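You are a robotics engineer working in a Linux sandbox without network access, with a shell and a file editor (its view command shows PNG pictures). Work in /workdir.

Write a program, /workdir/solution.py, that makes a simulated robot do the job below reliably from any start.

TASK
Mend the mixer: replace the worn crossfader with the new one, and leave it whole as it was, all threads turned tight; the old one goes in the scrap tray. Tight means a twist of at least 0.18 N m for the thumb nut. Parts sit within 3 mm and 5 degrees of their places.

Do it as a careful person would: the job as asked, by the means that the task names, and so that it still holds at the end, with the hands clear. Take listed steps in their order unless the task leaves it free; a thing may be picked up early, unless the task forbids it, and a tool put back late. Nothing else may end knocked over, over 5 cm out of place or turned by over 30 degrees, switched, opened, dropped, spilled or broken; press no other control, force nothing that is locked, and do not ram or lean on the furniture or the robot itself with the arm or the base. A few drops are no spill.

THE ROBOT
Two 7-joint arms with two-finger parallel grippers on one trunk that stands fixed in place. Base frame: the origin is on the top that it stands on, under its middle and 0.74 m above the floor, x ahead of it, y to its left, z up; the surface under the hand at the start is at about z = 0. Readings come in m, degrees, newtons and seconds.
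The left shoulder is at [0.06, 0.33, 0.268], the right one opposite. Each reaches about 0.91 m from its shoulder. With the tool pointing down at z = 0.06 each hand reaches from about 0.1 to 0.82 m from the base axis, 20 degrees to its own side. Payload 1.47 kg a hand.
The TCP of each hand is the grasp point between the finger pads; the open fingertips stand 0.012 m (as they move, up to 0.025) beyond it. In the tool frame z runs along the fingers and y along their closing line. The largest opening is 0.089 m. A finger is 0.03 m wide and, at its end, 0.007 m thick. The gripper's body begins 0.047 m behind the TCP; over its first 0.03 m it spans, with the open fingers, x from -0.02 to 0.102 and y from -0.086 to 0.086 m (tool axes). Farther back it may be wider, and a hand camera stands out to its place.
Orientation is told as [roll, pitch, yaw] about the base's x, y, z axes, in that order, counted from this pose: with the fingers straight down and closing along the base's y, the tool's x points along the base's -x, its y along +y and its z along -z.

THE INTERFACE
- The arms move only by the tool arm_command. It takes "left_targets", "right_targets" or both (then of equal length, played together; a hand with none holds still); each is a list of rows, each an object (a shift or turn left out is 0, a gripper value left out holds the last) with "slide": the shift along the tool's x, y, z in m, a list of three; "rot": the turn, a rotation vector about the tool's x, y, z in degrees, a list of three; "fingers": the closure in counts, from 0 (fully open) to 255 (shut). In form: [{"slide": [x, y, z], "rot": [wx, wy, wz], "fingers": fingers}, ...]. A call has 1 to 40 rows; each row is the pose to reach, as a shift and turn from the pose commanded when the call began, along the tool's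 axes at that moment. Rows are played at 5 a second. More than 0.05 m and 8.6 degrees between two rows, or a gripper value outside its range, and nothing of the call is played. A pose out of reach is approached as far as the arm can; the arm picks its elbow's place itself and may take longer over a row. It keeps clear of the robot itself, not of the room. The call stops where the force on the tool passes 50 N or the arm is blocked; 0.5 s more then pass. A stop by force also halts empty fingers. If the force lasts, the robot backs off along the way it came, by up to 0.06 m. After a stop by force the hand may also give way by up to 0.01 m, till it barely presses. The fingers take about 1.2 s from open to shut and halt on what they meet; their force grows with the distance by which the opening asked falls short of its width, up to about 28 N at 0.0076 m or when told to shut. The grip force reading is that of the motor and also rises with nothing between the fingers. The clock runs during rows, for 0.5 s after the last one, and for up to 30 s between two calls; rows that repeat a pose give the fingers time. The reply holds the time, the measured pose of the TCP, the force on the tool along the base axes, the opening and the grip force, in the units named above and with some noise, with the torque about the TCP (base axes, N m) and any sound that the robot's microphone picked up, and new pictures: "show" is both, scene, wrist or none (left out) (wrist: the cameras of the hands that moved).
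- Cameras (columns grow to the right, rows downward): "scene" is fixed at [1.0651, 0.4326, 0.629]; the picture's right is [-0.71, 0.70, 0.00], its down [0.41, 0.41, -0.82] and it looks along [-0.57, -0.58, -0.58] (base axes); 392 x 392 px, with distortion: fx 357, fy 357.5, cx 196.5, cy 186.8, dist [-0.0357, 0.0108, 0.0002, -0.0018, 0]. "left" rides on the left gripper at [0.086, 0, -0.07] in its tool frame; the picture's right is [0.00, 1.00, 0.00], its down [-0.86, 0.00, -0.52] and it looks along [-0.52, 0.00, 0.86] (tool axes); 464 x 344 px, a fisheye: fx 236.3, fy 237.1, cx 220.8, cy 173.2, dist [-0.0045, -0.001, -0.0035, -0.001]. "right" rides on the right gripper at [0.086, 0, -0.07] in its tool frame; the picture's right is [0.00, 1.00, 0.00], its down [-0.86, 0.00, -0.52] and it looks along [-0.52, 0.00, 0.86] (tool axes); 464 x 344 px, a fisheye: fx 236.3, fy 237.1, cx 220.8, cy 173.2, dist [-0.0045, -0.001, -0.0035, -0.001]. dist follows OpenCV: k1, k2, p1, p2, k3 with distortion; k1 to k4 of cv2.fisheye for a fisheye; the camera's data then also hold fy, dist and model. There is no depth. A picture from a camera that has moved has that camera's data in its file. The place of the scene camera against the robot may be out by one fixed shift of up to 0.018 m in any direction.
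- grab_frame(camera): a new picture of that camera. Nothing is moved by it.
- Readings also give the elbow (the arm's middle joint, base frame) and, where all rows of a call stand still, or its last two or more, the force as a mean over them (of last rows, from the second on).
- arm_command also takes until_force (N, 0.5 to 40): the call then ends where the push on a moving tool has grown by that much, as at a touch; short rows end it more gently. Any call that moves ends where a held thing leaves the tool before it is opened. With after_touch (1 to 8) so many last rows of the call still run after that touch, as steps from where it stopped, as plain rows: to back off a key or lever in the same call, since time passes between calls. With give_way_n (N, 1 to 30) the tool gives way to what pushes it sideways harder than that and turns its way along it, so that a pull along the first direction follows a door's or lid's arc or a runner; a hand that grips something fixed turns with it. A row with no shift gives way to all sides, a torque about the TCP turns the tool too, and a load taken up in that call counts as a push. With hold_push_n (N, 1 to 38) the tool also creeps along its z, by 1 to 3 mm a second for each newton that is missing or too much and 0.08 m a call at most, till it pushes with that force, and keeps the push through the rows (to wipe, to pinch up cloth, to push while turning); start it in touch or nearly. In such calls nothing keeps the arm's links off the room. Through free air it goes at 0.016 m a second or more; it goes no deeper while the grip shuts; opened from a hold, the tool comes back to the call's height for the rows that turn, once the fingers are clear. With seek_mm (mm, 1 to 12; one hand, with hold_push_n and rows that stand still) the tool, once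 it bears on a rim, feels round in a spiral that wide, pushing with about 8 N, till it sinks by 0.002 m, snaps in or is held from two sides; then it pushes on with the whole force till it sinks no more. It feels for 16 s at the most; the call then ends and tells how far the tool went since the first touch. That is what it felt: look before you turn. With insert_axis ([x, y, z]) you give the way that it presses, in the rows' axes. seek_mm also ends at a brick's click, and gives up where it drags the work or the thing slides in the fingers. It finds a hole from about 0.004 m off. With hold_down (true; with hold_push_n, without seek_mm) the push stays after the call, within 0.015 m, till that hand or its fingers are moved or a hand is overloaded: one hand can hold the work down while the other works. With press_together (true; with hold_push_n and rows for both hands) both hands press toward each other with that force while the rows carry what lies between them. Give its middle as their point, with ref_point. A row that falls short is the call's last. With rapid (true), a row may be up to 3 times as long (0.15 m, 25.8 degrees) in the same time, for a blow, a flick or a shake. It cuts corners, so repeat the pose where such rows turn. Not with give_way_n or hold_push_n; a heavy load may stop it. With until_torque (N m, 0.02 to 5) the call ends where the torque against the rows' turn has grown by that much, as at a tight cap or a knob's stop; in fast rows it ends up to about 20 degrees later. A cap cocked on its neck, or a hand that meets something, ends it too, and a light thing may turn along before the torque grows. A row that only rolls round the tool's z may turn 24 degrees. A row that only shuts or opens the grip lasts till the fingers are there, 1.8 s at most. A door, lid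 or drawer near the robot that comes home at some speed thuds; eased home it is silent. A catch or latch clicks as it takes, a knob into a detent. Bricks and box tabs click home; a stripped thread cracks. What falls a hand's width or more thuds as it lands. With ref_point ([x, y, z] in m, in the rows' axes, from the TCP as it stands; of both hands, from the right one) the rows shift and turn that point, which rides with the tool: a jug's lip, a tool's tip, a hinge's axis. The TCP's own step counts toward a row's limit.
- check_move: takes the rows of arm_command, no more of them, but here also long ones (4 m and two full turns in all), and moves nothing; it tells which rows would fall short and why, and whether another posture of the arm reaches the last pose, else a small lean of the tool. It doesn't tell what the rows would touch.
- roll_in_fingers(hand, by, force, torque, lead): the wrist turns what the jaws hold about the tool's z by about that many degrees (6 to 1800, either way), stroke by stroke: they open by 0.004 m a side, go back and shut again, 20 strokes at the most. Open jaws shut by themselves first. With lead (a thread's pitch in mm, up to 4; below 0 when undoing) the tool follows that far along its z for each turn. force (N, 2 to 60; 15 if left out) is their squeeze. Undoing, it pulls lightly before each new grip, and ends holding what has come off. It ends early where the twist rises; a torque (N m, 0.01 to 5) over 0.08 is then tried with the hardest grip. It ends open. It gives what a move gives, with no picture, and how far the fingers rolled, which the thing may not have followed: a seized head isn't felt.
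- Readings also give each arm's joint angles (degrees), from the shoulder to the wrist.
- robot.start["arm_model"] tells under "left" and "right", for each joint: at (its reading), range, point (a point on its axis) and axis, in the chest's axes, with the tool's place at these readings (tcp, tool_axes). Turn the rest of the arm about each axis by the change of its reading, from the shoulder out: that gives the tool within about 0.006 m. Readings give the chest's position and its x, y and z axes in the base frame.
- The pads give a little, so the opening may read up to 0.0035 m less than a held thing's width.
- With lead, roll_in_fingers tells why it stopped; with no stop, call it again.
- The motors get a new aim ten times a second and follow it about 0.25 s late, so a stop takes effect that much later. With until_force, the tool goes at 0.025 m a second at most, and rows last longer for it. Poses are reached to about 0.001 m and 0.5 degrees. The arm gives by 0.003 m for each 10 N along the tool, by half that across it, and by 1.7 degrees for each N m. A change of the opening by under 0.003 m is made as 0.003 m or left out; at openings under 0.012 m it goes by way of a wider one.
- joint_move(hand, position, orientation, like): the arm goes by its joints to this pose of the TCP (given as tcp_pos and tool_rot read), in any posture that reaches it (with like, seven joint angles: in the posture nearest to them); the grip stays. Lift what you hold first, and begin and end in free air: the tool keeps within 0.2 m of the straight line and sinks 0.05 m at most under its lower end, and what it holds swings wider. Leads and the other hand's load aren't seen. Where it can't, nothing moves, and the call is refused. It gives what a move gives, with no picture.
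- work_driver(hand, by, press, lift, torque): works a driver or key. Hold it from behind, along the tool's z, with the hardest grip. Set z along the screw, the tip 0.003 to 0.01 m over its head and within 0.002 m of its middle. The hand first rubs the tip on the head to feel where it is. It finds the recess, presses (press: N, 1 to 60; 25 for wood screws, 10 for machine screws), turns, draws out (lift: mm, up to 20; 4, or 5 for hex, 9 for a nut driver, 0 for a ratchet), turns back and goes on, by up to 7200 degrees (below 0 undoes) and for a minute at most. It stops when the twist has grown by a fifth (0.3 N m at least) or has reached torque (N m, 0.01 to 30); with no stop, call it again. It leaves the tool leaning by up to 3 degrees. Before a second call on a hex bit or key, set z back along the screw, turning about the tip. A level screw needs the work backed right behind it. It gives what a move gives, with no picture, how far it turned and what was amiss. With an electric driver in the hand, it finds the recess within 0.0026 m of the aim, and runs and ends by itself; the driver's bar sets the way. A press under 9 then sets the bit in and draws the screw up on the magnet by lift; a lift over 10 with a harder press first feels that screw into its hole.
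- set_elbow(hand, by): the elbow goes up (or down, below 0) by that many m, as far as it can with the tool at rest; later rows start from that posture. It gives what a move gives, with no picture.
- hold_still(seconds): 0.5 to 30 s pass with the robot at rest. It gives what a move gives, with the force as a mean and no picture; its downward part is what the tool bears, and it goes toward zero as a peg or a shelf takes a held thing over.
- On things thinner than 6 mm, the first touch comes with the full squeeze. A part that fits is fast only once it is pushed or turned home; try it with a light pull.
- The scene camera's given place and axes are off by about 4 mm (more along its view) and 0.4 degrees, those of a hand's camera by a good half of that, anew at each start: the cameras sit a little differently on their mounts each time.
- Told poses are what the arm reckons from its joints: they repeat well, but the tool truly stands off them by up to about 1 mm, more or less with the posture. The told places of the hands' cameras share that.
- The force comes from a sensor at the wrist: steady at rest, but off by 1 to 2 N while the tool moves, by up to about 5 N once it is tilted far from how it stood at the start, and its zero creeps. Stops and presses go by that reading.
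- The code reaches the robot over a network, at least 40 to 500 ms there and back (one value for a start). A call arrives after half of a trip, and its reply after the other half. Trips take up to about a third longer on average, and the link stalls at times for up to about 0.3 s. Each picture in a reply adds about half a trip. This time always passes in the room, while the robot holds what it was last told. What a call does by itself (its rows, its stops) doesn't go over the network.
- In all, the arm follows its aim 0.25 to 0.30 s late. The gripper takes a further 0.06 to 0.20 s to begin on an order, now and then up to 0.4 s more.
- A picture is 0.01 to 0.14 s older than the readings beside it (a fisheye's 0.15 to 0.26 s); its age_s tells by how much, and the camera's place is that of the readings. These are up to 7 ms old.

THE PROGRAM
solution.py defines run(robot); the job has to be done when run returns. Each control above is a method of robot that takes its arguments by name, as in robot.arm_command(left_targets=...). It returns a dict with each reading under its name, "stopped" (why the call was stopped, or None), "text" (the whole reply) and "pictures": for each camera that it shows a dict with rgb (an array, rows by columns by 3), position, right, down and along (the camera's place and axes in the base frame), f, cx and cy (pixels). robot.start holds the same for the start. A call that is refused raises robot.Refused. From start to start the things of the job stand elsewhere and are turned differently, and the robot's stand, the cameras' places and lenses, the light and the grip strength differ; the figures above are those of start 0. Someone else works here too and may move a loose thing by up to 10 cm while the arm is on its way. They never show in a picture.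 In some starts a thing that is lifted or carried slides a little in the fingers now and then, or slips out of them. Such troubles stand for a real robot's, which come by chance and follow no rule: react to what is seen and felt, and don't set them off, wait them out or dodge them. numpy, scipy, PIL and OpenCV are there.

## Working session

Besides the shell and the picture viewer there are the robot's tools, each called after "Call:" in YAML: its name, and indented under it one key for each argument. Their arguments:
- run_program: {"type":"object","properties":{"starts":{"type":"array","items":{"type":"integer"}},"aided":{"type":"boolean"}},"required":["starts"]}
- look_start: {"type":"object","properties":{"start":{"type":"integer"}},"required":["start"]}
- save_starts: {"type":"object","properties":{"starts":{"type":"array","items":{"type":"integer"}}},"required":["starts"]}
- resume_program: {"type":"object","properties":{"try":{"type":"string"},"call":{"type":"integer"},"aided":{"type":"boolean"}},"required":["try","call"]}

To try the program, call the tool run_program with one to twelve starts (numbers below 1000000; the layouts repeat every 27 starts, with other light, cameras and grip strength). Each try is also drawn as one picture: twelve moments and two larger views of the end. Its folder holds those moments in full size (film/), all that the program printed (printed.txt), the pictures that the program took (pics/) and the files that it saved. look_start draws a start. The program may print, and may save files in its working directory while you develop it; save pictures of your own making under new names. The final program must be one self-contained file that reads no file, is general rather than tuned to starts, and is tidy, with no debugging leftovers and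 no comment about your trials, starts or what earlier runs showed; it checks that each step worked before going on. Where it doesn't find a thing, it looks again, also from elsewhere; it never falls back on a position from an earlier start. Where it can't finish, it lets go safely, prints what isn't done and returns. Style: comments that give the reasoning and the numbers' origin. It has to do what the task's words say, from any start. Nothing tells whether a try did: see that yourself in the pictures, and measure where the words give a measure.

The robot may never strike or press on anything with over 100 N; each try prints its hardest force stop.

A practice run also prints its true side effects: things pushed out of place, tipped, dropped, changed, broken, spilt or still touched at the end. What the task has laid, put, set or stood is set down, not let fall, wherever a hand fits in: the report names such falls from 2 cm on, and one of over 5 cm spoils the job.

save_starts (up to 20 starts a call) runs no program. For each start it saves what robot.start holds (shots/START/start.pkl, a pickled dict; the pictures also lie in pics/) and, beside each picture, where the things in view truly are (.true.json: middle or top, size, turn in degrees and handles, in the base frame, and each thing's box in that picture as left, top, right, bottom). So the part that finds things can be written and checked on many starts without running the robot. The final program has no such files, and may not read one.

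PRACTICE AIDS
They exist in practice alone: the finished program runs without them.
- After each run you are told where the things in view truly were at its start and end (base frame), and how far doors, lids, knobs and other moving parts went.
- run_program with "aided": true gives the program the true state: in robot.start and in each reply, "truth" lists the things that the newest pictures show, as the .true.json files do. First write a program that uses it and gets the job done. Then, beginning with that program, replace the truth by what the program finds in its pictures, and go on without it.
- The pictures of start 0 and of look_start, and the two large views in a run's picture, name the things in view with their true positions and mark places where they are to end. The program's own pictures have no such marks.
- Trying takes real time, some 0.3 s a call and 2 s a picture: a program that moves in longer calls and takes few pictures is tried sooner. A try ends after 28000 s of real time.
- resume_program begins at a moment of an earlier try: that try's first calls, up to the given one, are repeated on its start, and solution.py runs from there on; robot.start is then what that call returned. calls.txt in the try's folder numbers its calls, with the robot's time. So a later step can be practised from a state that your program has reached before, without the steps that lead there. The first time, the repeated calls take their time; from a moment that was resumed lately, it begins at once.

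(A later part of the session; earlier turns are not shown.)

```bash
cd /workdir; cat dev/src/g_job.py | sed -n 320,605p
```

```text
        return *choices[0], None

    def hold_down(self, helper, T):
        """Presses by position: the arm then acts as a spring and pushes back as hard as needed."""
        self.travel(helper, raised(T, 30), SHUT)
        helper.pressing = True
        met = helper.lower(T, 8, 4)
        if met is None or abs(met) > 7:
            raise Trouble('the mixer is not under the helping hand')
        helper.bear(BRACE)

    # ---- taking apart

    def pull_off(self, part):
        """Draws a cap, the plate or the worn fader straight up from its seat."""
        arm, grip, brace = self.plan_pull(part)
        helper = self.other(arm)
        if brace is None or not helper.pressing or apart(brace, helper.T) > 8:
            self.retire(helper)
            self.locate_mixer(arm, part.T @ grip.tool)
            arm, grip, brace = self.plan_pull(part)
            helper = self.other(arm)
        for _ in range(2):  # where one hand bars the other's way, they come in the other order
            if brace is not None and not helper.pressing:
                self.hold_down(helper, brace)
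            self.approach(self.use(arm), grip, part, part.T)
        if brace is not None and not helper.pressing:
            raise Trouble("the hands are in each other's way")
        if not self.mixer_in_sight(arm):
            raise Trouble('the mixer is not where it was')
        self.take(arm, self.grasp(arm, grip, part), part)
        start = arm.T
        arm.bear(-FIRM)
        if arm.load[2] < -6:
            arm.move(start, 3)
            arm.let_go()
            self.mark_fitted(part)
            raise Trouble(f'the {part.name} does not come off')
        arm.aim = arm.T
        arm.move(raised(start, 42), 10)
        return arm

    def turn_nut(self, arm, grip, nut, start, end, step=ROW_ROLL, **options):
        """Turns the nut from one yaw towards another along its thread; gives the yaw reached."""
        yaws = sweep_yaws(start, end, min(step, ROW_TURN) if grip.tilt else step)
        if arm.play([nut.tool_at(grip, yaw, yaw - start) for yaw in yaws], **options):
            middle = (start + end) / 2
            end = middle + yaw_of(inv(nut.T @ turn(Z, middle)) @ arm.T @ inv(grip.tool))
        nut.undone += end - start
        return end

    def regrip(self, arm, grip, nut, start, end):
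        yaws = sweep_yaws(start, end, ROW_TURN if grip.tilt else ROW_ROLL)
        stopped = arm.play([grip.opening] + [nut.tool_at(grip, yaw) for yaw in yaws] + [SHUT])
        if stopped or abs(arm.width - grip.width) > 3:
            raise Trouble('the nut is no longer between the fingers')
        if norm(arm.load[:2]) > 6:  # the hand gives way to the stud, or it would drag the mixer
            before = arm.aim
            arm.bear(0)
            nut.T = pose((arm.aim - before)[:3, 3]) @ nut.T

    def grasp_nut(self, nut, undoing):
        """Takes hold of a nut on its stud at one end of the stroke; gives hand, grip and stroke."""
        arm, grip = self.nut_grip(nut)
        self.retire(self.other(arm))
        self.locate_mixer(arm, nut.tool_at(grip, self.stroke(arm, grip, nut)[0 if undoing else 1]))
        low, high = self.stroke(arm, grip, nut)
        self.grasp(arm, grip, nut, nut.tool_at(grip, low if undoing else high) @ inv(grip.tool))
        return arm, grip, low, high

    def unscrew(self, nut):
        """Turns stroke by stroke; near the thread's end a light pull tells when the nut is free."""
        arm, grip, low, high = self.grasp_nut(nut, undoing=True)
        while nut.undone < 2 * nut.thread:
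            yaw = self.turn_nut(arm, grip, nut, low, high)
            if nut.undone > nut.thread - 100 and not arm.tug():
                if not arm.move(raised(nut.tool_at(grip, yaw), 14), 3, until_force=6):
                    self.take(arm, grip, nut)
                    arm.move(raised(arm.aim, 18), 10)
                    return arm
            self.regrip(arm, grip, nut, yaw, low)
        raise GiveUp('a thumb nut does not come off')

    def free(self, part):
        """Gets a part into a hand from wherever it is."""
        if part.fitted:
            return self.unscrew(part) if part in self.nuts else self.pull_off(part)
        return self.holder(part) or self.fetch(part)

    def put_aside(self, part):
        """Takes a part off the mixer and sets it on a free spot of the table."""
        if self.plate_place is None:  # the largest part chooses first
            arm, grip = next(self.choices(self.plate, self.plate.T), (None, None))
            self.plate_place = arm and self.parking(arm, grip, self.plate, self.plate.T)
            if self.plate_place is None:
                raise GiveUp('the plate cannot be reached, or there is no room for it')
        self.park(self.free(part))

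    def scrap(self, worn):
        """Sets the worn fader down in the tray, unless it is seen to lie there already."""
        def usable(arm, grip):
            return self.tray_spot(arm, grip) is not None

        if self.holder(worn):  # it would not go as it was held
            self.park(self.holder(worn))
        if not worn.fitted:
            self.find(worn, self.nearest(worn.T[:3, 3]))
            if self.floor_at(worn.T[:3, 3]) == TRAY_FLOOR and worn.T[2, 3] < 23:
                return
        arm = self.free(worn)
        if self.other(arm).pressing:
            self.retire(self.other(arm))
        if not usable(arm, arm.grip):
            arm = self.hand_over(arm, usable)
        self.locate_tray(arm)
        spot = self.tray_spot(arm, arm.grip)
        if spot is None:
            raise Trouble('the tray is out of reach')
        self.set_down(arm, spot, 45)

    # ---- putting together

    def offer(self, arm, seat):
        """Brings the held part over a seat on the mixer and lowers it to a touch; gives its goal."""
        part = arm.held
        for looked in (False, True):
            self.travel(arm, raised(self.mixer @ seat @ arm.grip.tool, part.entry + 14))
            if part is self.plate or looked or self.mixer_in_sight(arm):
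                break
            self.locate_mixer(arm)
        if part is self.plate:
            self.check_hold(arm)
        goal = self.mixer @ seat @ arm.grip.tool
        arm.settle(raised(goal, part.entry + 5))
        arm.lower(goal, 3, 5 if part is self.plate else 3.5)
        return goal

    def push_on(self, part):
        """Fits a cap, the new fader or the plate."""
        def usable(arm, grip):
            return self.seat_for(arm, grip, part) is not None

        def passable(arm, grip):
            return usable(arm, grip) or (grip.width == 76 and self.meeting(arm, grip, part, usable))

        def home():  # the plate has no catch, but sinks to its level only over both studs
            return arm.T[2, 3] - goal[2, 3] < 2 if part is self.plate else 'snap' in arm.heard

        if part.fitted or self.holder(part):  # the last try went wrong: begin afresh
            self.park(self.free(part))
        if part is self.plate:  # once in the hand, it hides the mixer
            self.locate_mixer(self.nearest(self.mixer[:3, 3]))
        arm = self.fetch(part, passable if part is self.new else usable)
        if not usable(arm, arm.grip):
            arm = self.hand_over(arm, usable)
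        seat = self.seat_for(arm, arm.grip, part)
        if seat is None:
            raise Trouble(f'the seat of the {part.name} is out of reach')
        goal = self.offer(arm, inv(self.mixer) @ seat)
        for force in (FIRM, FIRM + 8):
            if not home():
                arm.seek(10 if part is self.plate else force)
            if not home() and part is not self.plate:  # the search may end before the catch takes
                arm.bear(force)
                arm.bear(0)
        if not (home() or arm.tug()):
            raise Trouble(f'the {part.name} does not go home')
        arm.let_go()
        self.mark_fitted(part)

    def start_nut(self, nut):
        """Sets a nut on its stud and turns it till the thread holds; gives hand, grip and stroke."""
        arm, best = self.nut_grip(nut)
        self.fetch(nut, lambda a, grip: a is arm and grip.tilt == best.tilt)
        grip, (low, high) = arm.grip, self.stroke(arm, arm.grip, nut)
        for _ in range(3):
            goal = raised(self.offer(arm, nut.seat @ turn(Z, high)), nut.thread * nut.climb)
            if arm.T[2, 3] - goal[2, 3] > 1.4:  # it stands on the stud's tip, 2.7 mm above the thread
                arm.seek(5)
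            if abs(arm.T[2, 3] - goal[2, 3]) < 2:
                # The stud has centred the nut, so its axis is now known by touch. The first turn
                # bears down a little, or the joints' play may lift it off again.
                arm.held, nut.undone = None, nut.thread
                nut.T = pose((arm.T - goal)[:3, 3] - 1.8 * Z) @ self.mixer @ nut.seat
                self.turn_nut(arm, grip, nut, high, low)
                nut.T = raised(nut.T, 1.5)
                arm.move(nut.tool_at(grip, low))
                if arm.tug():
                    nut.fitted, arm.grip = True, None
                    self.regrip(arm, grip, nut, low, high)
                    return arm, grip, low, high
                self.take(arm, grip, nut)
            arm.move(raised(arm.aim, 15), 5)
        raise Trouble('the nut does not take on its stud')

    def screw_on(self, nut):
        """Runs a nut down its stud, then tightens it in small steps till the twist is read."""
        if self.holder(nut):  # it would not go on as it was held
            self.park(self.holder(nut))
        arm, grip, low, high = self.grasp_nut(nut, undoing=False) if nut.fitted else self.start_nut(nut)
        yaw, twists = high, []  # the twist after each small step since the nut met resistance
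        # The fingers may slip over the nut's corners before the twist is full; then less will do.
        while max(twists, default=0) < (TIGHT if len(twists) < 12 else 0.21):
            if nut.undone < -nut.thread / 2:
                raise Trouble('the nut does not tighten')
            if yaw - low < 10:
                self.regrip(arm, grip, nut, yaw, high)
                yaw = high
            if twists and max(twists[-5:]) > 0.08:  # it now grows by 0.012 N m a degree
                yaw = self.turn_nut(arm, grip, nut, yaw, yaw - 4)
                twists.append(arm.twist(nut.T[:3, 3]))
            else:
                step = ROW_TURN if nut.undone - (yaw - low) < 200 else ROW_ROLL
                yaw = self.turn_nut(arm, grip, nut, yaw, low, step, until_torque=0.1)
                twists = [0.1] if yaw > low or abs(arm.twist(nut.T[:3, 3])) > 0.06 else []
        arm.let_go()
        if nut.undone > nut.thread / 3:
            self.put_aside(nut)
            raise Trouble('the nut jammed high on its thread')
        nut.undone = 0
        self.mark_fitted(nut)

    # ---- the whole

    def recover(self):
        """Brings both hands into free air after trouble."""
        for arm in self.arms.values():
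            part = arm.held
            if part and arm.width < arm.grip.width - 5:
                arm.held = None
                part.settled = self.over_seat(part)
                part.T = self.mixer @ part.seat if part.settled else self.fallen(part, part.T)
            if arm.pressing:
                self.retire(arm)
            elif arm.held:
                arm.move(raised(arm.aim, 30), 8)
            elif arm.T[2, 3] < 300:
                arm.let_go()

    def attempt(self, step, *arguments):
        """Does a step, if need be again and again. However it fails, the hands are freed first."""
        for self.failures in range(TRIES):
            try:
                return step(*arguments)
            except (Trouble, GiveUp, self.robot.Refused) as trouble:
                for _ in range(2):
                    with suppress(Trouble, self.robot.Refused):
                        self.recover()
                        break
                if isinstance(trouble, GiveUp) or self.failures == TRIES - 1:
                    raise GiveUp(trouble) from None
                print('Trying again:', trouble)

    def steps(self):
        return ([(f'take off a {part.name}', self.put_aside, part) for part in (*self.caps, *self.nuts)]
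                + [('take off the plate', self.put_aside, self.plate),
                   ('put the worn crossfader in the tray', self.scrap, self.worn),
                   ('fit the new crossfader', self.push_on, self.new),
                   ('put the plate back', self.push_on, self.plate)]
                + [('tighten a thumb nut', self.screw_on, nut) for nut in self.nuts]
                + [(f'put a {cap.name} back', self.push_on, cap) for cap in self.caps[::-1]])

    def finish(self):
        """Sets down whatever is still held and draws both hands back."""
        for arm in sorted(self.arms.values(), key=lambda arm: not arm.held):
            try:
                if arm.held:
                    self.attempt(lambda: arm.held and self.park(arm))
                self.attempt(self.retire, arm)
            except GiveUp as reason:
                print(f'The {arm.side} hand is not clear: {reason}.')


def run(robot):
    job = Job(robot)
    steps = job.steps()
    try:
        job.attempt(job.survey)
        while steps:
            job.attempt(*steps[0][1:])
            steps.pop(0)
        print('The crossfader is replaced.')
    except GiveUp as reason:
        print(f'Stopped: {reason}. Not done:', '; '.join(name for name, *_ in steps))
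    finally:
        job.finish()
```

```bash
cd /workdir; cat dev/src/f_scene.py
```

```text
# ------------------------------------------------------- knowing the scene, moving in it

HIGH = 380  # a hand at this height passes over the leaflet, the tallest thing on the table
# Where a hand looks over the table from: x, y to its own side, and the tool's tilt.
OUTLOOKS = (570, 360, 22), (450, 220, 0), (570, 160, 22)


class Scene:
    """Where everything is, how to look at it, and how to get a hand there."""

    def __init__(self, robot):
        self.robot = robot
        self.arms = {side: Arm(robot, side) for side in SHOULDER}
        self.tints = {name: table_tint(p['rgb']) for name, p in robot.start['pictures'].items()}
        self.caps = [Cap('crossfader cap', 'red', at(*SOCKET, 86.5, 90))]
        self.caps += [Cap('channel fader cap', 'black', at(x, y, 86.5)) for x, y in CHANNELS]
        self.nuts = [Nut('thumb nut', 'brass', at(x, y, DECK + 7.5)) for x, y in STUDS]
        self.plate = Plate('fader plate', 'shade', PLATE_SEAT)
        self.worn = Fader('worn crossfader', 'brown', at(*SOCKET, BOARD + 11))
        self.new = Fader('new crossfader', 'blue', self.worn.seat)
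        self.new.fitted = False
        self.parts = [*self.caps, *self.nuts, self.plate, self.worn, self.new]
        self.mixer = self.tray = self.block = self.leaflet = None
        self.overviews = [self.view(name, picture) for name, picture in robot.start['pictures'].items()]
        self.walls, self.room = {}, STAND + TABLE
        self.failures = 0  # of the step in hand
        self.find_walls(self.overviews)

    def other(self, arm):
        return self.arms['right' if arm.side == 'left' else 'left']

    def set_mixer(self, T):
        self.mixer = T
        for part in self.parts:
            if part.fitted:
                part.T = T @ part.seat

    def things(self, *without):
        """What stands about, less the given parts and those in a hand."""
        without += tuple(arm.held for arm in self.arms.values())
        fixed = ((MIXER, self.mixer), (TRAY, self.tray), (BLOCK, self.block), (LEAFLET, self.leaflet))
        loose = [(part.shape, part.T) for part in self.parts if part not in without]
        return union(shape.moved(T) for shape, T in (*fixed, *loose) if T is not None)

    def obstacles(self, *without):
        return self.things(*without) + self.room

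    # ---- moving

    def workable(self, arm, grip, T, obstacles, lift=30):
        """Can the hand come along its fingers to a part at T, close on it, and lift it?"""
        T = T @ grip.tool
        return (arm.reaches(T) and all(arm.reaches(U, slack=7) for U in (raised(T, lift), backed(T, 34)))
                and all(arm.posture(backed(T, back)).shape(width).gap(obstacles) > 0.5
                        for back, width in ((0, grip.opening), (0, grip.width), (34, grip.opening))))

    def route(self, arm, goal):
        """Rows that take a hand to the goal and keep clear of everything, or None."""
        obstacles, start = self.obstacles() + self.other(arm).shape(), arm.aim
        load = arm.held.shape.moved(inv(arm.grip.tool)) if arm.held else Shape()

        def room(T):
            posture = Posture(arm.side, T)
            if not FOLDED - 10 < posture.stretch < REACH + 10 or posture.room < -15:
                return -99
            return (posture.shape(arm.width) + load.moved(T)).gap(obstacles)

        def leg(A, B, step):
            twist = arm.posture(A).spin - arm.posture(B).spin
            return line(A, B, step, twist) if np.abs(A - B).max() > 0.01 else []

        def way(stops):  # the arm lags, so each corner is held for a row
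            legs = [leg(A, B, 28 if arm.held else 42) for A, B in zip(stops, stops[1:])]
            return [T for poses in legs for T in poses + poses[-1:]][:-1]

        def clear(*stops):
            poses = [T for A, B in zip(stops, stops[1:]) for T in leg(A, B, 7)]
            while poses:
                gap = room(poses[-1])  # near its ends a way cannot have more room than they have
                if gap < min([12] + [there - 3 for end, there in ends if apart(poses[-1], end) < 45]):
                    return False
                del poses[-int(np.clip(gap / 7, 1, 5)):]
            return True

        def over(T, level):  # drawn in towards the shoulder where it would be out of reach
            T = raised(T, level - T[2, 3])
            inward = unit((SHOULDER[arm.side] - T[:3, 3]) * (1, 1, 0))
            return pose(inward * 1.3 * max(Posture(arm.side, T).stretch - REACH - 5, 0)) @ T

        ends = [(T, room(T)) for T in (start, goal)]
        if ends[1][1] < 0:
            return None
        for extra in (0, 20, 45, 80, 130, 190, 260):  # best is up, across and down
            level = max(start[2, 3], goal[2, 3]) + extra
            stops = start, over(start, level), over(goal, level), goal
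            if clear(*stops):
                return way(stops)
        # Else branches grow from both ends, backwards and upwards, until two can be joined.
        chance, trees = np.random.default_rng(0), ([[start]], [[goal]])
        for k in range(400):
            tree = trees[k % 2]
            branch = tree[int(len(tree) * chance.random() ** 2)]
            T = (pose(chance.normal((0, 0, 30), 50)) @ backed(branch[-1], chance.uniform(0, 120))
                 @ turn(chance.normal(0, 8, 3)))
            if Posture(arm.side, T).possible(slack=7) and clear(branch[-1], T):
                tree.append(branch + [T])
                for other in trees[1 - k % 2][:1] + trees[1 - k % 2][-4:]:
                    head, tail = (other, tree[-1]) if k % 2 else (tree[-1], other)
                    if clear(head[-1], tail[-1]):
                        return way(head + tail[::-1])
        return None

    def travel(self, arm, goal, opening=None):
        """Takes a hand to a pose, with the fingers at the narrower of their two openings."""
        if opening is not None and opening < arm.width - 3:
            arm.play([opening])
        path = self.route(arm, goal)
        if path is None and not self.other(arm).held and self.retire(self.other(arm)):
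            path = self.route(arm, goal)
        if path is None:
            if not (self.other(arm).held or arm.held):
                arm.unreachable.append(goal)
            raise Trouble(f'no free way for the {arm.side} hand')
        stopped = arm.follow(path, self.walls[arm.side])
        if stopped or norm(rotvec(inv(goal) @ arm.T)) > 6:
            if norm(arm.force) < 4:  # it keeps clear of the robot's own body by rules of its own
                arm.unreachable.append(goal)
            raise Trouble(f'the {arm.side} hand did not get where it was sent')
        if apart(arm.T, goal) > 3:
            arm.move(goal)
        if opening is not None and opening > arm.width + 3:
            arm.play([opening])

    def retire(self, arm, first=True):
        """Takes a hand high up to its own side; tells whether it had to move."""
        y = min(self.walls[arm.side] - 150, 500) * arm.sign
        rest = pose((480, y, HIGH)) @ tool_axes(180)
        if arm.pressing:
            arm.pressing = False
            arm.move(raised(arm.T, 25), 8)
        if apart(arm.T, rest) < 10:
            return False
        path = self.route(arm, rest)
        if path is None and first and self.retire(self.other(arm), False):
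            path = self.route(arm, rest)
        if path is None or arm.follow(path, self.walls[arm.side]):
            raise Trouble(f'the {arm.side} hand cannot draw back')
        arm.unwind(70)
        return True

    def use(self, arm):
        """Gives one hand the table to itself."""
        if not (self.other(arm).pressing or self.other(arm).held):
            self.retire(self.other(arm))
        if arm.pressing:
            self.retire(arm)
        return arm

    # ---- looking

    def view(self, camera, picture=None):
        picture = picture or self.robot.grab_frame(camera=camera)['pictures'][camera]
        mount = self.arms[camera].mount if camera in self.arms else np.eye(4)
        body = STAND + union(arm.shape() for arm in self.arms.values())
        return View(picture, mount, self.tints[camera], body)

    def look(self, arm, point, distance, like=None, slant=0):
        """Takes a picture of a point, the tool turned as much like `like` as it can.

        Shiny faces glare when seen from straight above; slant keeps the camera off that line.
        """
        like = arm.aim if like is None else like
        width = arm.width if arm.held or arm.width > 30 else 36  # shut fingers hide the middle
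        obstacles, options = self.obstacles(), []
        for axes in [pose(axes=like[:3, :3])] + [
                tool_axes(yaw, tilt) for yaw in range(0, 360, 15) for tilt in (0, 15, 30, 45)]:
            sights = [(abs(down - 24) + abs(side) / 2, turn((side, -down, 0))[:3, 2])
                      for down in (8, 16, 24, 32) for side in (0, 22, -22)]
            sights = [sight for sight in sights if slant <= angle(apply(axes, sight[1]), -Z) < 40]
            sights.sort(key=lambda sight: sight[0])
            for (cost, sight), more in product(sights[:3], (0, 40, 90)):
                T = pose(point - apply(axes, CAMERA + (distance + more) * sight)) @ axes
                options.append((cost + norm(rotvec(inv(like) @ T)) + more, T))
        options = [(cost + arm.posture(T).effort() / 3, T) for cost, T in options if arm.reaches(T)]
        for _, T in sorted(options, key=lambda option: option[0]):
            if arm.posture(T).shape(width).gap(obstacles) > 20:
                self.travel(arm, T, None if arm.held else width)
                return self.view(arm.side)
        raise Trouble(f'the {arm.side} hand cannot get a view')

    def nearest(self, point):
        return min(self.arms.values(), key=lambda arm: norm(point[:2] - SHOULDER[arm.side][:2]))

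    def overview(self, outlook):
        """Pictures of the whole table: from each hand, high over its side, and the fixed camera."""
        x, y, tilt = OUTLOOKS[outlook % len(OUTLOOKS)]
        views = []
        for arm in self.arms.values():
            if not arm.held:
                T = pose((x, arm.sign * y, HIGH)) @ tool_axes(180 - arm.sign * 10, tilt)
                self.travel(arm, T, OPEN)
                views.append(self.view(arm.side))
        return views + [self.view('scene')]

    def survey(self):
        """Finds all that stands on the table, to a centimetre or so."""
        for arm in self.arms.values():
            x, y, z = arm.aim[:3, 3]
            arm.move(pose((np.clip(480 - x, 0, 60), 0, max(HIGH - z, 0))) @ arm.aim, 40)
            arm.move(pose((max(x, 480), np.clip(y, -420, 420), max(z, HIGH)), arm.aim[:3, :3]), 40)
            # The last joint starts near its stop; from its middle every way round is open.
            arm.play([arm.aim @ turn(Z, by) for by in sweep_yaws(0, arm.sign * arm.joints[6], ROW_ROLL)])
            arm.unwind(15)
        for outlook, least in enumerate((1.9, 1.9, 1.3)):  # a clear sight scores 0.5 to 1 a view
            self.overviews += self.overview(outlook)
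            if self.find_things(self.overviews, least):
                first = self.nearest(apply(self.mixer, (*SOCKET, 0)))
                self.calibrate(first)
                return self.calibrate(self.other(first))
        raise GiveUp('the mixer, the tray and the new crossfader were not all to be seen')

    def find_walls(self, views):
        """70 mm beyond each end of the table is a wall, evenly shaded, or another table."""
        for side, arm in self.arms.items():
            ys = np.arange(460, 1000, 10)
            votes = plan_view(views, ['table'], np.arange(150, 650, 20), arm.sign * ys, 0, Shape())
            end = ys[np.cumsum(votes['table'].sum(0)).argmax()]
            beyond = np.array([(x, arm.sign * (end + 70), z)
                               for x in range(0, 900, 30) for z in range(0, 300, 20)])
            shades = np.concatenate([view.read('shade', beyond)[view.sees(beyond)] for view in views])
            varied = len(shades) > 20 and np.ptp(np.percentile(shades, (10, 90))) > 0.6
            self.walls[side] = end + (300 if varied else 50)
            self.room += box((-1000, 2000), arm.sign * np.array([end + 50, 2000]),
                             (0, 250 if varied else 2000), spacing=3000)

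    def find_things(self, views, least):
        """Tells whether all that the job needs was found with at least that score."""
        def best(pattern, step, yaws, least=least):
            score, T = sweep(views, pattern, (450, 0), 600, step, yaws, things=known, count=1)[0]
            return T if score > least else None

        known = Shape()
        self.leaflet = best(LEAFLET_PATTERN, 10, np.arange(0, 360, 4), 0)
        mixer = best(CLOSED_PATTERN, 8, np.arange(0, 360, 5))
        if mixer is None:
            return False
        self.set_mixer(mixer)
        known = MIXER.moved(mixer) + LEAFLET.moved(self.leaflet)
        self.tray = best(TRAY_PATTERN, 6, np.arange(0, 180, 6))
        self.block = best(BLOCK_PATTERN, 6, np.arange(0, 180, 10), 0.8)
        new = best(self.new.pattern, 6, np.arange(0, 180, 15))
        if new is not None:
            self.new.T = self.new.lying(*new[:3, 3], yaw_of(new), self.new.rests[0])
        return self.tray is not None and new is not None

    def fit_mixer(self, views, T, **options):
        outline = (lambda view, T: CLOSED_EDGES) if self.plate.fitted else open_edges
        on_it = MIXER + union(part.shape.moved(part.seat) for part in self.parts if part.fitted)
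        return fit(views, outline, T, things=on_it.moved, **options)

    def find_mixer(self, views, radius, **options):
        """Searches about the mixer's last place; gives its pose and the camera's correction."""
        pattern = CLOSED_PATTERN if self.plate.fitted else OPEN_PATTERN
        yaws = yaw_of(self.mixer) + np.arange(-radius, radius + 1, 6) / 3
        for _, T in sweep(views, pattern, self.mixer[:3, 3], radius, 4, yaws, count=2):
            T, share, count, mount = self.fit_mixer(views, T, radii=(12, 8, 6, 4, 2.5, 2, 2), **options)
            if share > 0.5 and count > 40:
                return T, mount
        return None, None

    def calibrate(self, arm):
        """Learns how the camera sits on this hand, from the mixer seen from several sides."""
        middle = apply(self.mixer, (0, -45, DECK))
        facing = 180 + np.degrees(np.arctan2(*(middle - SHOULDER[arm.side])[1::-1]))
        views = [self.look(self.use(arm), middle, 215, tool_axes(facing + yaw))
                 for yaw in (75, 0, -75)]
        T, mount = self.find_mixer(views, 120, mount=True)
        if T is None:
            raise Trouble('the mixer is not to be made out')
        if self.other(arm).calibrated and apart(T, self.mixer) < 6:
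            # The nearer hand has had the better look; both are to agree on the mixer's place.
            T, _, _, mount = self.fit_mixer(views, self.mixer, mount=True,
                                            spread=(0.1, 0.1, 0, 0, 0, 0.1))
        arm.mount, arm.calibrated = arm.mount @ mount, True
        self.set_mixer(T)
        self.overviews += views

    def mixer_in_sight(self, arm):
        """Fits the mixer to what the hand sees from where it is; tells whether that worked."""
        T, share, count, _ = self.fit_mixer([self.view(arm.side)], self.mixer,
                                            spread=(2, 2, 0, 0, 0, 0.7), radii=(6, 4, 2.5, 2))
        if (share > 0.5 and count > 25) or (share > 0.35 and count > 55):  # glare hides some edges
            self.set_mixer(T)
            return True
        return False

    def locate_mixer(self, arm, like=None):
        for distance in (200, 300):
            view = self.look(self.use(arm), apply(self.mixer, (0, -55, DECK)), distance, like)
            T, share, count, _ = self.fit_mixer([view], self.mixer)
            if share < 0.5 or count < 50:
                T, _ = self.find_mixer([view], 130)
            if T is not None:
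                return self.set_mixer(T)
        raise Trouble('the mixer is not to be made out')

    def locate_tray(self, arm):
        """Looks where the tray was last, then from higher up, then over the whole table."""
        def found(views, radius):
            score, T = sweep(views, TRAY_PATTERN, self.tray[:3, 3], radius, max(3, radius / 100),
                             np.arange(0, 180, 4), things=known, count=1)[0]
            if score > 0.3:
                self.tray = T
            return score > 0.65

        known = MIXER.moved(self.mixer) + LEAFLET.moved(self.leaflet)
        like = tool_axes(70 * self.failures) if self.failures > 1 else None
        if not any(found([self.look(arm, self.tray[:3, 3], far, like)], 140) for far in (250, 380)):
            found(self.overview(self.failures), 600)
            raise Trouble('the scrap tray is not to be made out')

    def floor_at(self, point):
        """The height of what a loose part would lie on there."""
        def within(T, length, width):
            return T is not None and np.all(np.abs(apply(inv(T), point)[:2]) < (length / 2, width / 2))

        if within(self.mixer, 200, 270):
            return DECK if self.plate.fitted or apply(inv(self.mixer), point)[1] > 11 else BOARD
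        return TRAY_FLOOR if within(self.tray, 150, 110) else 14 if within(self.block, 100, 50) else 0

    def fallen(self, part, T):
        """Where a part would come to lie from T, if it did not bounce."""
        rest = part.rest_of(T)
        return part.lying(*T[:2, 3], self.floor_at(T[:3, 3]), yaw_of(T @ inv(rest)), rest)

    def candidates(self, part, views, centre, radius):
        """Where the views show something like the part that is no other known thing, best first."""
        others = [p for p in self.parts if p is not part and (p.fitted or p.settled)]
        known = (LEAFLET.moved(self.leaflet) + MIXER.moved(self.mixer)
                 + union(p.shape.moved(p.T) for p in others))
        taken = [p.T for p in others if not p.large]
        if part.colour == 'brass':  # the bare studs are brass too
            taken += [self.mixer @ nut.seat for nut in self.nuts if not self.plate.fitted]
        found = []
        for floor in {0, DECK, DECK if self.plate.fitted else BOARD}:
            for score, T in part.search(views, centre, radius, floor, known):
                level = self.floor_at(T[:3, 3])
                unclaimed = part.large or all(norm((T - U)[:2, 3]) > 12 for U in taken)
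                if abs(level - floor) < 15 and unclaimed:
                    found.append((score, raised(T, level - floor)))
        return [T for _, T in sorted(found, key=lambda item: -item[0])]

    def recognise(self, part, views, starts, spread=(6, 6, 0, 0, 0, 25), radii=(9, 6, 4, 2.5, 2.5)):
        """Fits the part from each starting pose; gives the best as (score, pose)."""
        things, results = self.things(part), [(0, None)]
        for start in starts:
            # Two views may disagree by 2 mm, which a small part's outline would not bear.
            T, share, count, _ = fit(views, part.outline, start, part.edge, spread, lambda T: things,
                                     radii, mount=len(views) > 1 and not part.large, within=1.4)
            marks = [part.marks(view, T) for view in views]
            if count > (30 if part.large else 12):  # where it was left is a little likelier
                results.append((share + max(marks, key=abs) + 0.08 * (start is part.T), T))
        return max(results, key=lambda result: result[0])

    def recognise_level(self, part, views, place):
        """Tries the likeliest spots near a place, with the part on each of its faces."""
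        yaws = (0, 180) if part.large else (0, 45, 90, 135)
        results = [self.recognise(part, views, [part.T] * part.settled)]
        for k, T in enumerate(self.candidates(part, views, place, 60)[:5]):
            if k < 2 or max(score for score, _ in results) < part.sure:
                starts = [part.lying(*T[:3, 3], yaw_of(T) + yaw, rest)
                          for rest, yaw in product(part.rests + part.leans, yaws)]
                results.append(self.recognise(part, views, starts))
        return max(results, key=lambda result: result[0])

    def recognise_leaning(self, part, views, place):
        """For a part that has fallen on or against something; two views tell its height."""
        found = [sweep(views, part.pattern, place, 80, 4, np.arange(0, 180, 8), floor, count=1)[0]
                 for floor in range(0, 101, 10)]
        T = max(found, key=lambda item: item[0])[1]
        leans = np.vstack([(0, 0), circle(0, 0, 20, 4), circle(0, 0, 40, 8)])
        starts = [T @ turn((*lean, 0)) @ part.lying(0, 0, 0, yaw, rest)
                  for lean, rest, yaw in product(leans, part.rests, (0, 180))]
        score, T = self.recognise(part, views, starts, (12,) * 6, (24, 16, 12, 9, 6, 4, 2.5, 2.5))
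        if T is None or (MIXER.moved(self.mixer) + TABLE).depth(T[None, :3, 3])[0] < -3:
            return 0, None
        level = self.fallen(part, T)
        return score, level if apart(T, level) < 6 and angle(T[2, :3], level[2, :3]) < 12 else T

    def find(self, part, arm, like=None):
        """Looks closely where the part was last; if it is not there, farther and farther about."""
        def search(place, slant):
            views = [self.look(self.use(arm), place, distance, like, slant)]
            score, T = self.recognise(part, views, [part.T] * part.settled)
            if score < part.sure:
                score, T = self.recognise_level(part, views, place)
                if score < 0.4 and not part.large:
                    return False
                # One view tells neither how high it lies nor surely which way round.
                place = T[:3, 3] if score > 0.4 else place
                aside = 100 if arm.posture(arm.aim).spin > 0 else -100
                views.append(self.look(arm, place, distance, turn(Z, aside) @ arm.aim, slant))
                score, T = self.recognise_level(part, views, place)
            if score < part.sure and part.large:
                better, leaning = self.recognise_leaning(part, views, place)
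                score, T = (better, leaning) if better > score + 0.15 else (score, T)
            if score > part.enough:
                part.T, part.settled = part.likeliest(T), True
            return score > part.enough

        last, distance = part.T[:3, 3], part.distance
        if self.failures > 1:  # from another side and height, with other shadows
            like, distance = tool_axes(70 * self.failures), distance + 25 * ((self.failures - 1) % 3)
        if search(last, 21):
            return
        for wide in (False, True):
            views = self.overview(self.failures) if wide else [self.look(arm, last, 330, like, 21)]
            for T in self.candidates(part, views, (450, 0) if wide else last, 600 if wide else 200)[:3]:
                arm = self.nearest(T[:3, 3])
                if search(T[:3, 3] + 10 * Z, 21 if wide else 28):
                    return
        raise Trouble(f'the {part.name} is not to be found')

    def check_hold(self, arm):
        """Sees whether the plate has slid in the fingers: along them, across, or by turning."""
        part, view = arm.held, self.view(arm.side)
        view.T = inv(arm.T) @ view.T
        view.screen = gripper_shape(round(arm.width))
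        T, share, count, _ = fit([view], part.outline, inv(arm.grip.tool), part.colour,
                                 spread=(3, 0.5, 3, 0.3, 4, 0.5))
        if share > 0.6 and count > 20:
            arm.grip.tool = inv(T)
            part.T = arm.T @ T
```

```bash
cd /workdir; cat dev/src/d_things.py
```

```text
# ------------------------------------------------------------------------ the things
# Sizes were measured in calibrated pictures. The mixer's frame has its origin on the table
# under its middle; x runs along the crossfader and y towards the knobs.

KNOBS = [(x, y) for x in (-62, 62) for y in (39.4, 70.3, 101.2)]
STUDS = [(-76, -92), (76, -92)]
CHANNELS = [(-46, -26), (46, -26)]
SOCKET = (0, -90)
BOARD, PANEL, DECK = 46, 74, 75  # heights of the circuit board, the knobs' panel, the plate
PLATE_SEAT = at(0, -62, DECK - 1.5)

# The faders' levers are 2 mm thin, but are drawn as thick as a finger so that none can be overlooked.
MIXER = union(
    [box((-100, 100), (-135, 135), (0, BOARD), spacing=30),
     box((-100, 100), (11, 135), (BOARD, PANEL), spacing=30),
     box((-100, 100), (-135, -131), (BOARD, 72), spacing=30)]
    + [box((x, 0.96 * x), (-135, 11), (BOARD, 72), spacing=30) for x in (-100, 100)]
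    + [block((x, y, 82), (13, 13, 16)) for x, y in KNOBS]
    + [block((x, y, 59), (15, 17, 26)) + block((x, y, 77), (5, 5, 11)) for x, y in STUDS]
    + [block((x, y, 57), (15.5, 64, 23)) + block((x, y, 78), (7, 8, 18)) for x, y in CHANNELS]
    + [block((x, SOCKET[1], 53), (6, 26, 14)) for x in (-40, 40)])

PLATE_EDGES = np.vstack(
    [edges(corners(0, 0, 200, 146), 1.5), edges(corners(0, -28, 52, 4)[::-1], 1.5, 4)]
    + [edges(corners(x, y + 62, 4, 52)[::-1], 1.5, 4) for x, y in CHANNELS])
KNOB_EDGES = np.vstack([edges(circle(x, y, 6.3, 8), 90) for x, y in KNOBS])
CLOSED_EDGES = np.vstack([KNOB_EDGES, PLATE_EDGES + np.r_[PLATE_SEAT[:3, 3], 0, 0, 0]])
INSIDE_EDGES = np.vstack([KNOB_EDGES] + [edges(circle(x, y, 8.4, 6, 30), 72, 4) for x, y in STUDS]
                         + [edges(corners(x, y, 15.5, 64), 68.5, 4) for x, y in CHANNELS])
WALL_EDGES = np.vstack([edges([(-95, 5), (95, 5), (95, -131), (-95, -131)], 72, skip=[0]),
                        edges([(-100, 5), (-100, -135), (100, -135), (100, 5)], 72, skip=[3]),
                        edges([(-94, 11), (94, 11)], PANEL, skip=[1])])


def open_edges(view, T):
    """Of the case's rims only those show well that have a dark face in view below them."""
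    towards = unit(apply(inv(T), view.T[:3, 3]) - WALL_EDGES[:, :3])
    facing = (towards * np.cross(WALL_EDGES[:, 3:], Z)).sum(1) > 0.1
    return np.vstack([INSIDE_EDGES, WALL_EDGES[facing]])


PANEL_PATTERN = [('plain', 75, patch((-90, 90), (20, 125), 22), 1.5),
                 ('light', 75, patch((-90, 90), (20, 125), 22), -2.5),
                 ('light', 90, np.array(KNOBS), 0.6),
                 ('light', 75, border(224, 294, 30), -1),
                 ('table', 40, border(290, 360, 40), 1.5)]
CLOSED_PATTERN = PANEL_PATTERN + [
    ('plain', 75, patch((-92, 92), (-127, 3), 20), 1.5),
    ('light', 75, patch((-92, 92), (-127, 3), 20), 2.5),
    ('brass', 85, np.vstack([circle(x, y, 7, 4) for x, y in STUDS]), 1)]
OPEN_PATTERN = PANEL_PATTERN + [
    ('light', 70, np.array(list(product((-46, 46), range(-52, 1, 13)))), 1),
    ('brass', 70, np.array(STUDS), 0.5),
    ('plain', 46, patch((-60, 60), (-110, -60), 20), -1),
    ('light', 70, border(194, 264, 25), -1.5)]

TRAY = union([box((-75, 75), (-55, 55), (0, 4), spacing=30)]
             + [box((x, x), (-55, 55), (0, 28), pad=3, spacing=30) for x in (-73, 73)]
             + [box((-75, 75), (y, y), (0, 28), pad=3, spacing=30) for y in (-53, 53)])
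TRAY_FLOOR = 4
TRAY_PATTERN = [('red', 30, border(140, 100, 14), 2), ('red', 30, border(110, 70, 18), 1),
                ('red', 30, border(168, 128, 16), -2)]
BLOCK = box((-50, 50), (-25, 25), (0, 12), pad=2, spacing=30)
BLOCK_PATTERN = [('brown', 14, patch((-44, 44), (-19, 19), 11), 3),
                 ('brown', 14, border(118, 68, 14), -2), ('table', 0, border(140, 90, 20), 1)]
# The leaflet is a sheet of 420 x 297 that leans back by 27 degrees on a prop.
LEAFLET = (box((-210, 210), (0, 4), (0, 297), pad=12, spacing=60).moved(at(0, -96) @ turn(X, -27))
           + box((-210, 210), (0, 96), (0, 170), pad=12, spacing=60))
LEAFLET_PATTERN = [('table', 0, patch((-200, 200), (-112, -112), 25), 1),
                   ('table', 0, patch((-200, 200), (-150, -150), 25), 0.5)]
for height in (10, 70, 130, 190, 250):
    sheet = (height * 0.51 - 96,) * 2
    LEAFLET_PATTERN += [('paper', height, patch((-200, 200), sheet, 25), 0.5),
                        ('table', height, patch((-200, 200), sheet, 40), -0.3),
                        ('paper', height, patch((-228, 228), sheet, 456), -0.3)]


TABLE = box((-1000, 2000), (-1500, 1500), (-200, 0), spacing=3000)
TILTS = (0, 8, -8, 16, -16, 24, -24, 32, -32)


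class Grip:
    """A way to hold a part: the tool's pose in the part's frame, and the width it reads."""

    def __init__(self, tool, width, tilt, opening, plan=None):
        self.tool, self.width, self.tilt, self.opening = tool, width, tilt, min(opening, OPEN)
        self.plan = plan or self  # the grip as it was meant, which all choices go by

    def swung(self, by):
        """The part's axes once the hand has tilted by that much more."""
        return pose(axes=(tool_axes(0, self.tilt + by) @ inv(self.tool))[:3, :3])


class Part:
    """Something to take off or put on. Its frame lies in the middle of its main body.

    half: half that body's size. inset: how far above its bottom the fingers end.
    entry: how far above its seat it first meets what it fits on.
    """
    rests, leans = [np.eye(4)], []  # how it can be set down, and how else it may come to lie
    yaws = (0, 180)  # the turns that leave it the same
    distance = 150  # for a close look
    sure, enough = 0.65, 0.55  # scores from which no other pose need be tried, and one is believed
    large = False
    rounding = 0  # how much smaller its outline looks than its box

    def __init__(self, name, colour, seat):
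        self.name, self.colour, self.seat = name, colour, seat
        self.edge = 'dark' if colour == 'black' else colour
        self.T, self.fitted = None, True
        self.settled = False  # it was set down, or seen closely, at T

    @property
    def toppled(self):
        """Does it lie so that no grip from above can put it on its seat?"""
        return self.T[2, 2] < 0.7

    def span(self, axis):
        """The width and the middle that the fingers find along one of its axes."""
        return 2 * np.abs(axis) @ self.half, np.zeros(3)

    def rest_of(self, T):
        return max(self.rests, key=lambda rest: rest[2, :3] @ T[2, :3])

    def likeliest(self, T):
        """Of the poses that look just like T, the one with the same side up and ahead as before."""
        before = self.T[:3, :3] * [[1], [1], [3]]
        return max((T @ turn(Z, yaw) for yaw in self.yaws), key=lambda U: np.sum(U[:3, :3] * before))

    def lying(self, x, y, floor, yaw, rest):
        return at(x, y, floor - self.shape.moved(rest).bottom(), yaw) @ rest

    def advance(self, rest):
        """Tilted, the 30 mm wide finger dips a corner; moved on by this, it covers more."""
        return 12

    def grip(self, rest, yaw, tilt, shift=None):
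        """With a shift, for cramped places, the fingers open less and stand that far aside."""
        axes, lean = tool_axes(yaw, tilt), np.sin(np.radians(tilt))
        width, middle = self.span((inv(rest) @ axes)[:3, 1])
        low = self.inset - np.abs(rest[2, :3]) @ self.half + 15 * abs(lean)
        aside = shift or self.advance(rest) * lean
        tip = apply(rest, middle) + Z * low + aside * tool_axes(yaw)[:3, 0]
        return Grip(inv(rest) @ backed(pose(tip) @ axes, tip_length(width)), width, tilt,
                    width + (14 if shift is None else 8))

    def grip_yaws(self, T):
        return 0, 90, 180, 270

    def grips(self, T, shifts=(None,)):
        """A tilted finger's raised corner would miss the part, so it is never shifted over it."""
        tilts = TILTS if None in shifts else TILTS + (37, -37)  # at 40 the hand meets the table
        return [self.grip(self.rest_of(T), yaw, tilt, shift)
                for yaw, tilt, shift in product(self.grip_yaws(T), tilts, shifts)
                if tilt * (shift or 0) >= -80]

    def vertices(self, T):
        return np.array(list(product((-1, 1), repeat=3))) * (self.half - self.rounding)

    def outline(self, view, T):
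        vertices = self.vertices(T)
        uv = view.project(apply(T, vertices)).astype(np.float32)
        return edges(vertices[cv2.convexHull(uv, clockwise=True, returnPoints=False)[:, 0]], step=2.5)

    def search(self, views, centre, radius, floor, things):
        """Places on a level where it may lie, as (score, pose)."""
        if self.large:
            step, yaws = max(2, radius / 100), np.arange(0, 360, 8)
            least, found = 0.25, sweep(views, self.pattern, centre, radius, step, yaws, floor, things, 5)
        else:
            least, found = 0.5, islands(views, self.edge, centre, radius, floor, things, 6)
        return [(score, T) for score, T in found if score > least]

    def marks(self, view, T):
        """How well the marks that tell its ends apart agree with a pose."""
        return 0


class Cap(Part):
    half, inset, entry, rounding, sure = np.array([11, 7, 8.5]), 2.5, 9, 0.6, 0.9
    shape = block((0, 0, 0), 2 * half, spacing=8)
    rests = [turn(X, a) for a in (0, 90, 180, 270)] + [turn(Y, a) for a in (90, 270)]

    def advance(self, rest):
        """Held by the finger's middle, it has the least way to fall once it is swung upright."""
        return 12 * (rest[2, 2] > 0.7)

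    def marks(self, view, T):
        """A white line runs along its top."""
        line, *sides = (apply(T, [(x, y, 8.5) for x in range(-7, 8, 2)]) for y in (0, -3.5, 3.5))
        if T[:3, 2] @ unit(view.T[:3, 3] - T[:3, 3]) < 0.25 or not view.sees(line).all():
            return 0
        brighter = view.read('shade', line) - np.maximum(*(view.read('shade', side) for side in sides))
        return np.clip(np.median(brighter) - 0.15, -0.15, 0.3)


class Nut(Part):
    """A twelve-sided disc, 10 mm thick, on a collar."""
    half, inset, entry, sure = np.array([12.4, 12.4, 7.5]), 2.5, 8, 0.85
    shape = block((0, 0, 2.5), (24.8, 24.8, 10), spacing=9) + block((0, 0, -5), (14.4, 14.4, 5))
    rests = [turn(X, a) for a in (0, 90, 180, 270)]
    leans = [turn(X, 38), turn(X, -38)]  # on the rims of both disc and collar
    climb, thread = 0.8 / 360, 6 * 360  # per degree; the stud holds six turns
    undone = 0  # degrees from tight

    def tool_at(self, grip, yaw, more=0):
        """The tool's pose on the nut as it stands on its thread, or when undone by more."""
        return raised(self.T, max(self.undone + more, 0) * self.climb) @ turn(Z, yaw) @ grip.tool

    def advance(self, rest):
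        return 13 * (abs(rest[2, 2]) > 0.7)  # on its edge it is tall enough

    def grip_yaws(self, T):
        return range(0, 360, 30 if abs(T[2, 2]) > 0.7 else 90)

    def span(self, axis):
        return (15 if abs(axis[2]) > 0.7 else 24.8), np.zeros(3)

    def vertices(self, T):
        """Lying flat, only the disc's upper face is lit well enough to be seen."""
        rings = [(12.5, 7.5), (12.5, -2.5), (7.2, -7.5)]
        if abs(T[2, 2]) > 0.9:
            rings = [rings[int(T[2, 2] < 0)]]
        return np.array([(x, y, z) for radius, z in rings for x, y in circle(0, 0, radius, 24)])

    def marks(self, view, T):
        """Its hole is dark, and the collar sets that off from the middle of the outline."""
        facing = T[:3, 2] @ unit(view.T[:3, 3] - T[:3, 3])
        if abs(facing) < 0.3:
            return 0.1
        end = 7.5 * np.sign(facing)
        hole, rim = (view.read('shade', apply(T, np.c_[circle(0, 0, radius), np.full(12, end)]))
                     for radius in (0.6, 3.6))
        return np.clip(0.3 * (np.sort(rim)[1] - hole.mean()), -0.15, 0.3)


class Plate(Part):
    half, inset, entry = np.array([100, 73, 1.5]), 10.5, 15
    shape = block((0, 0, 0), 2 * half, spacing=20) + box((-5, 5), (10, 60), (1.5, 25))
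    yaws, distance, large = (0,), 230, True
    pattern = [('plain', 3, patch((-92, 92), (-65, 65), 22), 2),
               ('light', 3, patch((-92, 92), (-65, 65), 22), 1),
               ('plain', 3, border(222, 168, 20), -2),
               ('light', 15, patch((0, 0), (15, 55), 10), -0.7)]

    def span(self, axis):
        return 10, np.array([0, 24, 0])  # the handle's end nearest to the plate's middle

    def grip_yaws(self, T):
        return 90, 270

    def outline(self, view, T):
        return PLATE_EDGES


class Fader(Part):
    half, inset, entry = np.array([38, 9, 11]), 5, 16
    shape = union([block((0, 0, 0), 2 * half, spacing=10), box((-4, 4), (-3.5, 3.5), (11, 29.5))]
                  + [block((x, 0, -14.25), (4, 4, 6.5)) for x in (-22, 22)])
    rests = [turn(X, 90), np.eye(4), turn(X, 270)]
    distance, large, sure, enough = 180, True, 0.95, 0.75
    toppled = False  # the hands can turn it over between them

    def span(self, axis):
        if abs(axis[2]) > 0.7:  # from between its pins to the lever's tip
            return 40.5, Z * 9.25
        return super().span(axis)

    def grip(self, rest, yaw, tilt, shift=None):
        grip = super().grip(rest, yaw, tilt, shift)
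        if grip.width == 40.5:  # the fingers go deeper, for the thin lever, and keep between the pins
            grip = super().grip(rest, yaw, tilt, shift and 0)
            grip.tool = inv(rest) @ raised(rest @ grip.tool, -3)
        return grip

    @property
    def pattern(self):
        return [(self.colour, 14, patch((-32, 32), (-5, 5), 8), 2),
                (self.colour, 14, border(98, 50, 12), -1.5)]

    def marks(self, view, T):
        """The grey lever stands on one side, two brass pins on the other."""
        lever = view.read('plain', apply(T, [(x, 0, z) for x in (-2, 0, 2) for z in (19, 22, 25, 28)]))
        pins = view.read('brass', apply(T, [(x, 0, z) for x in (-22, 22) for z in (-14, -16)]))
        return 0.3 * (lever.mean() + pins.mean())
```

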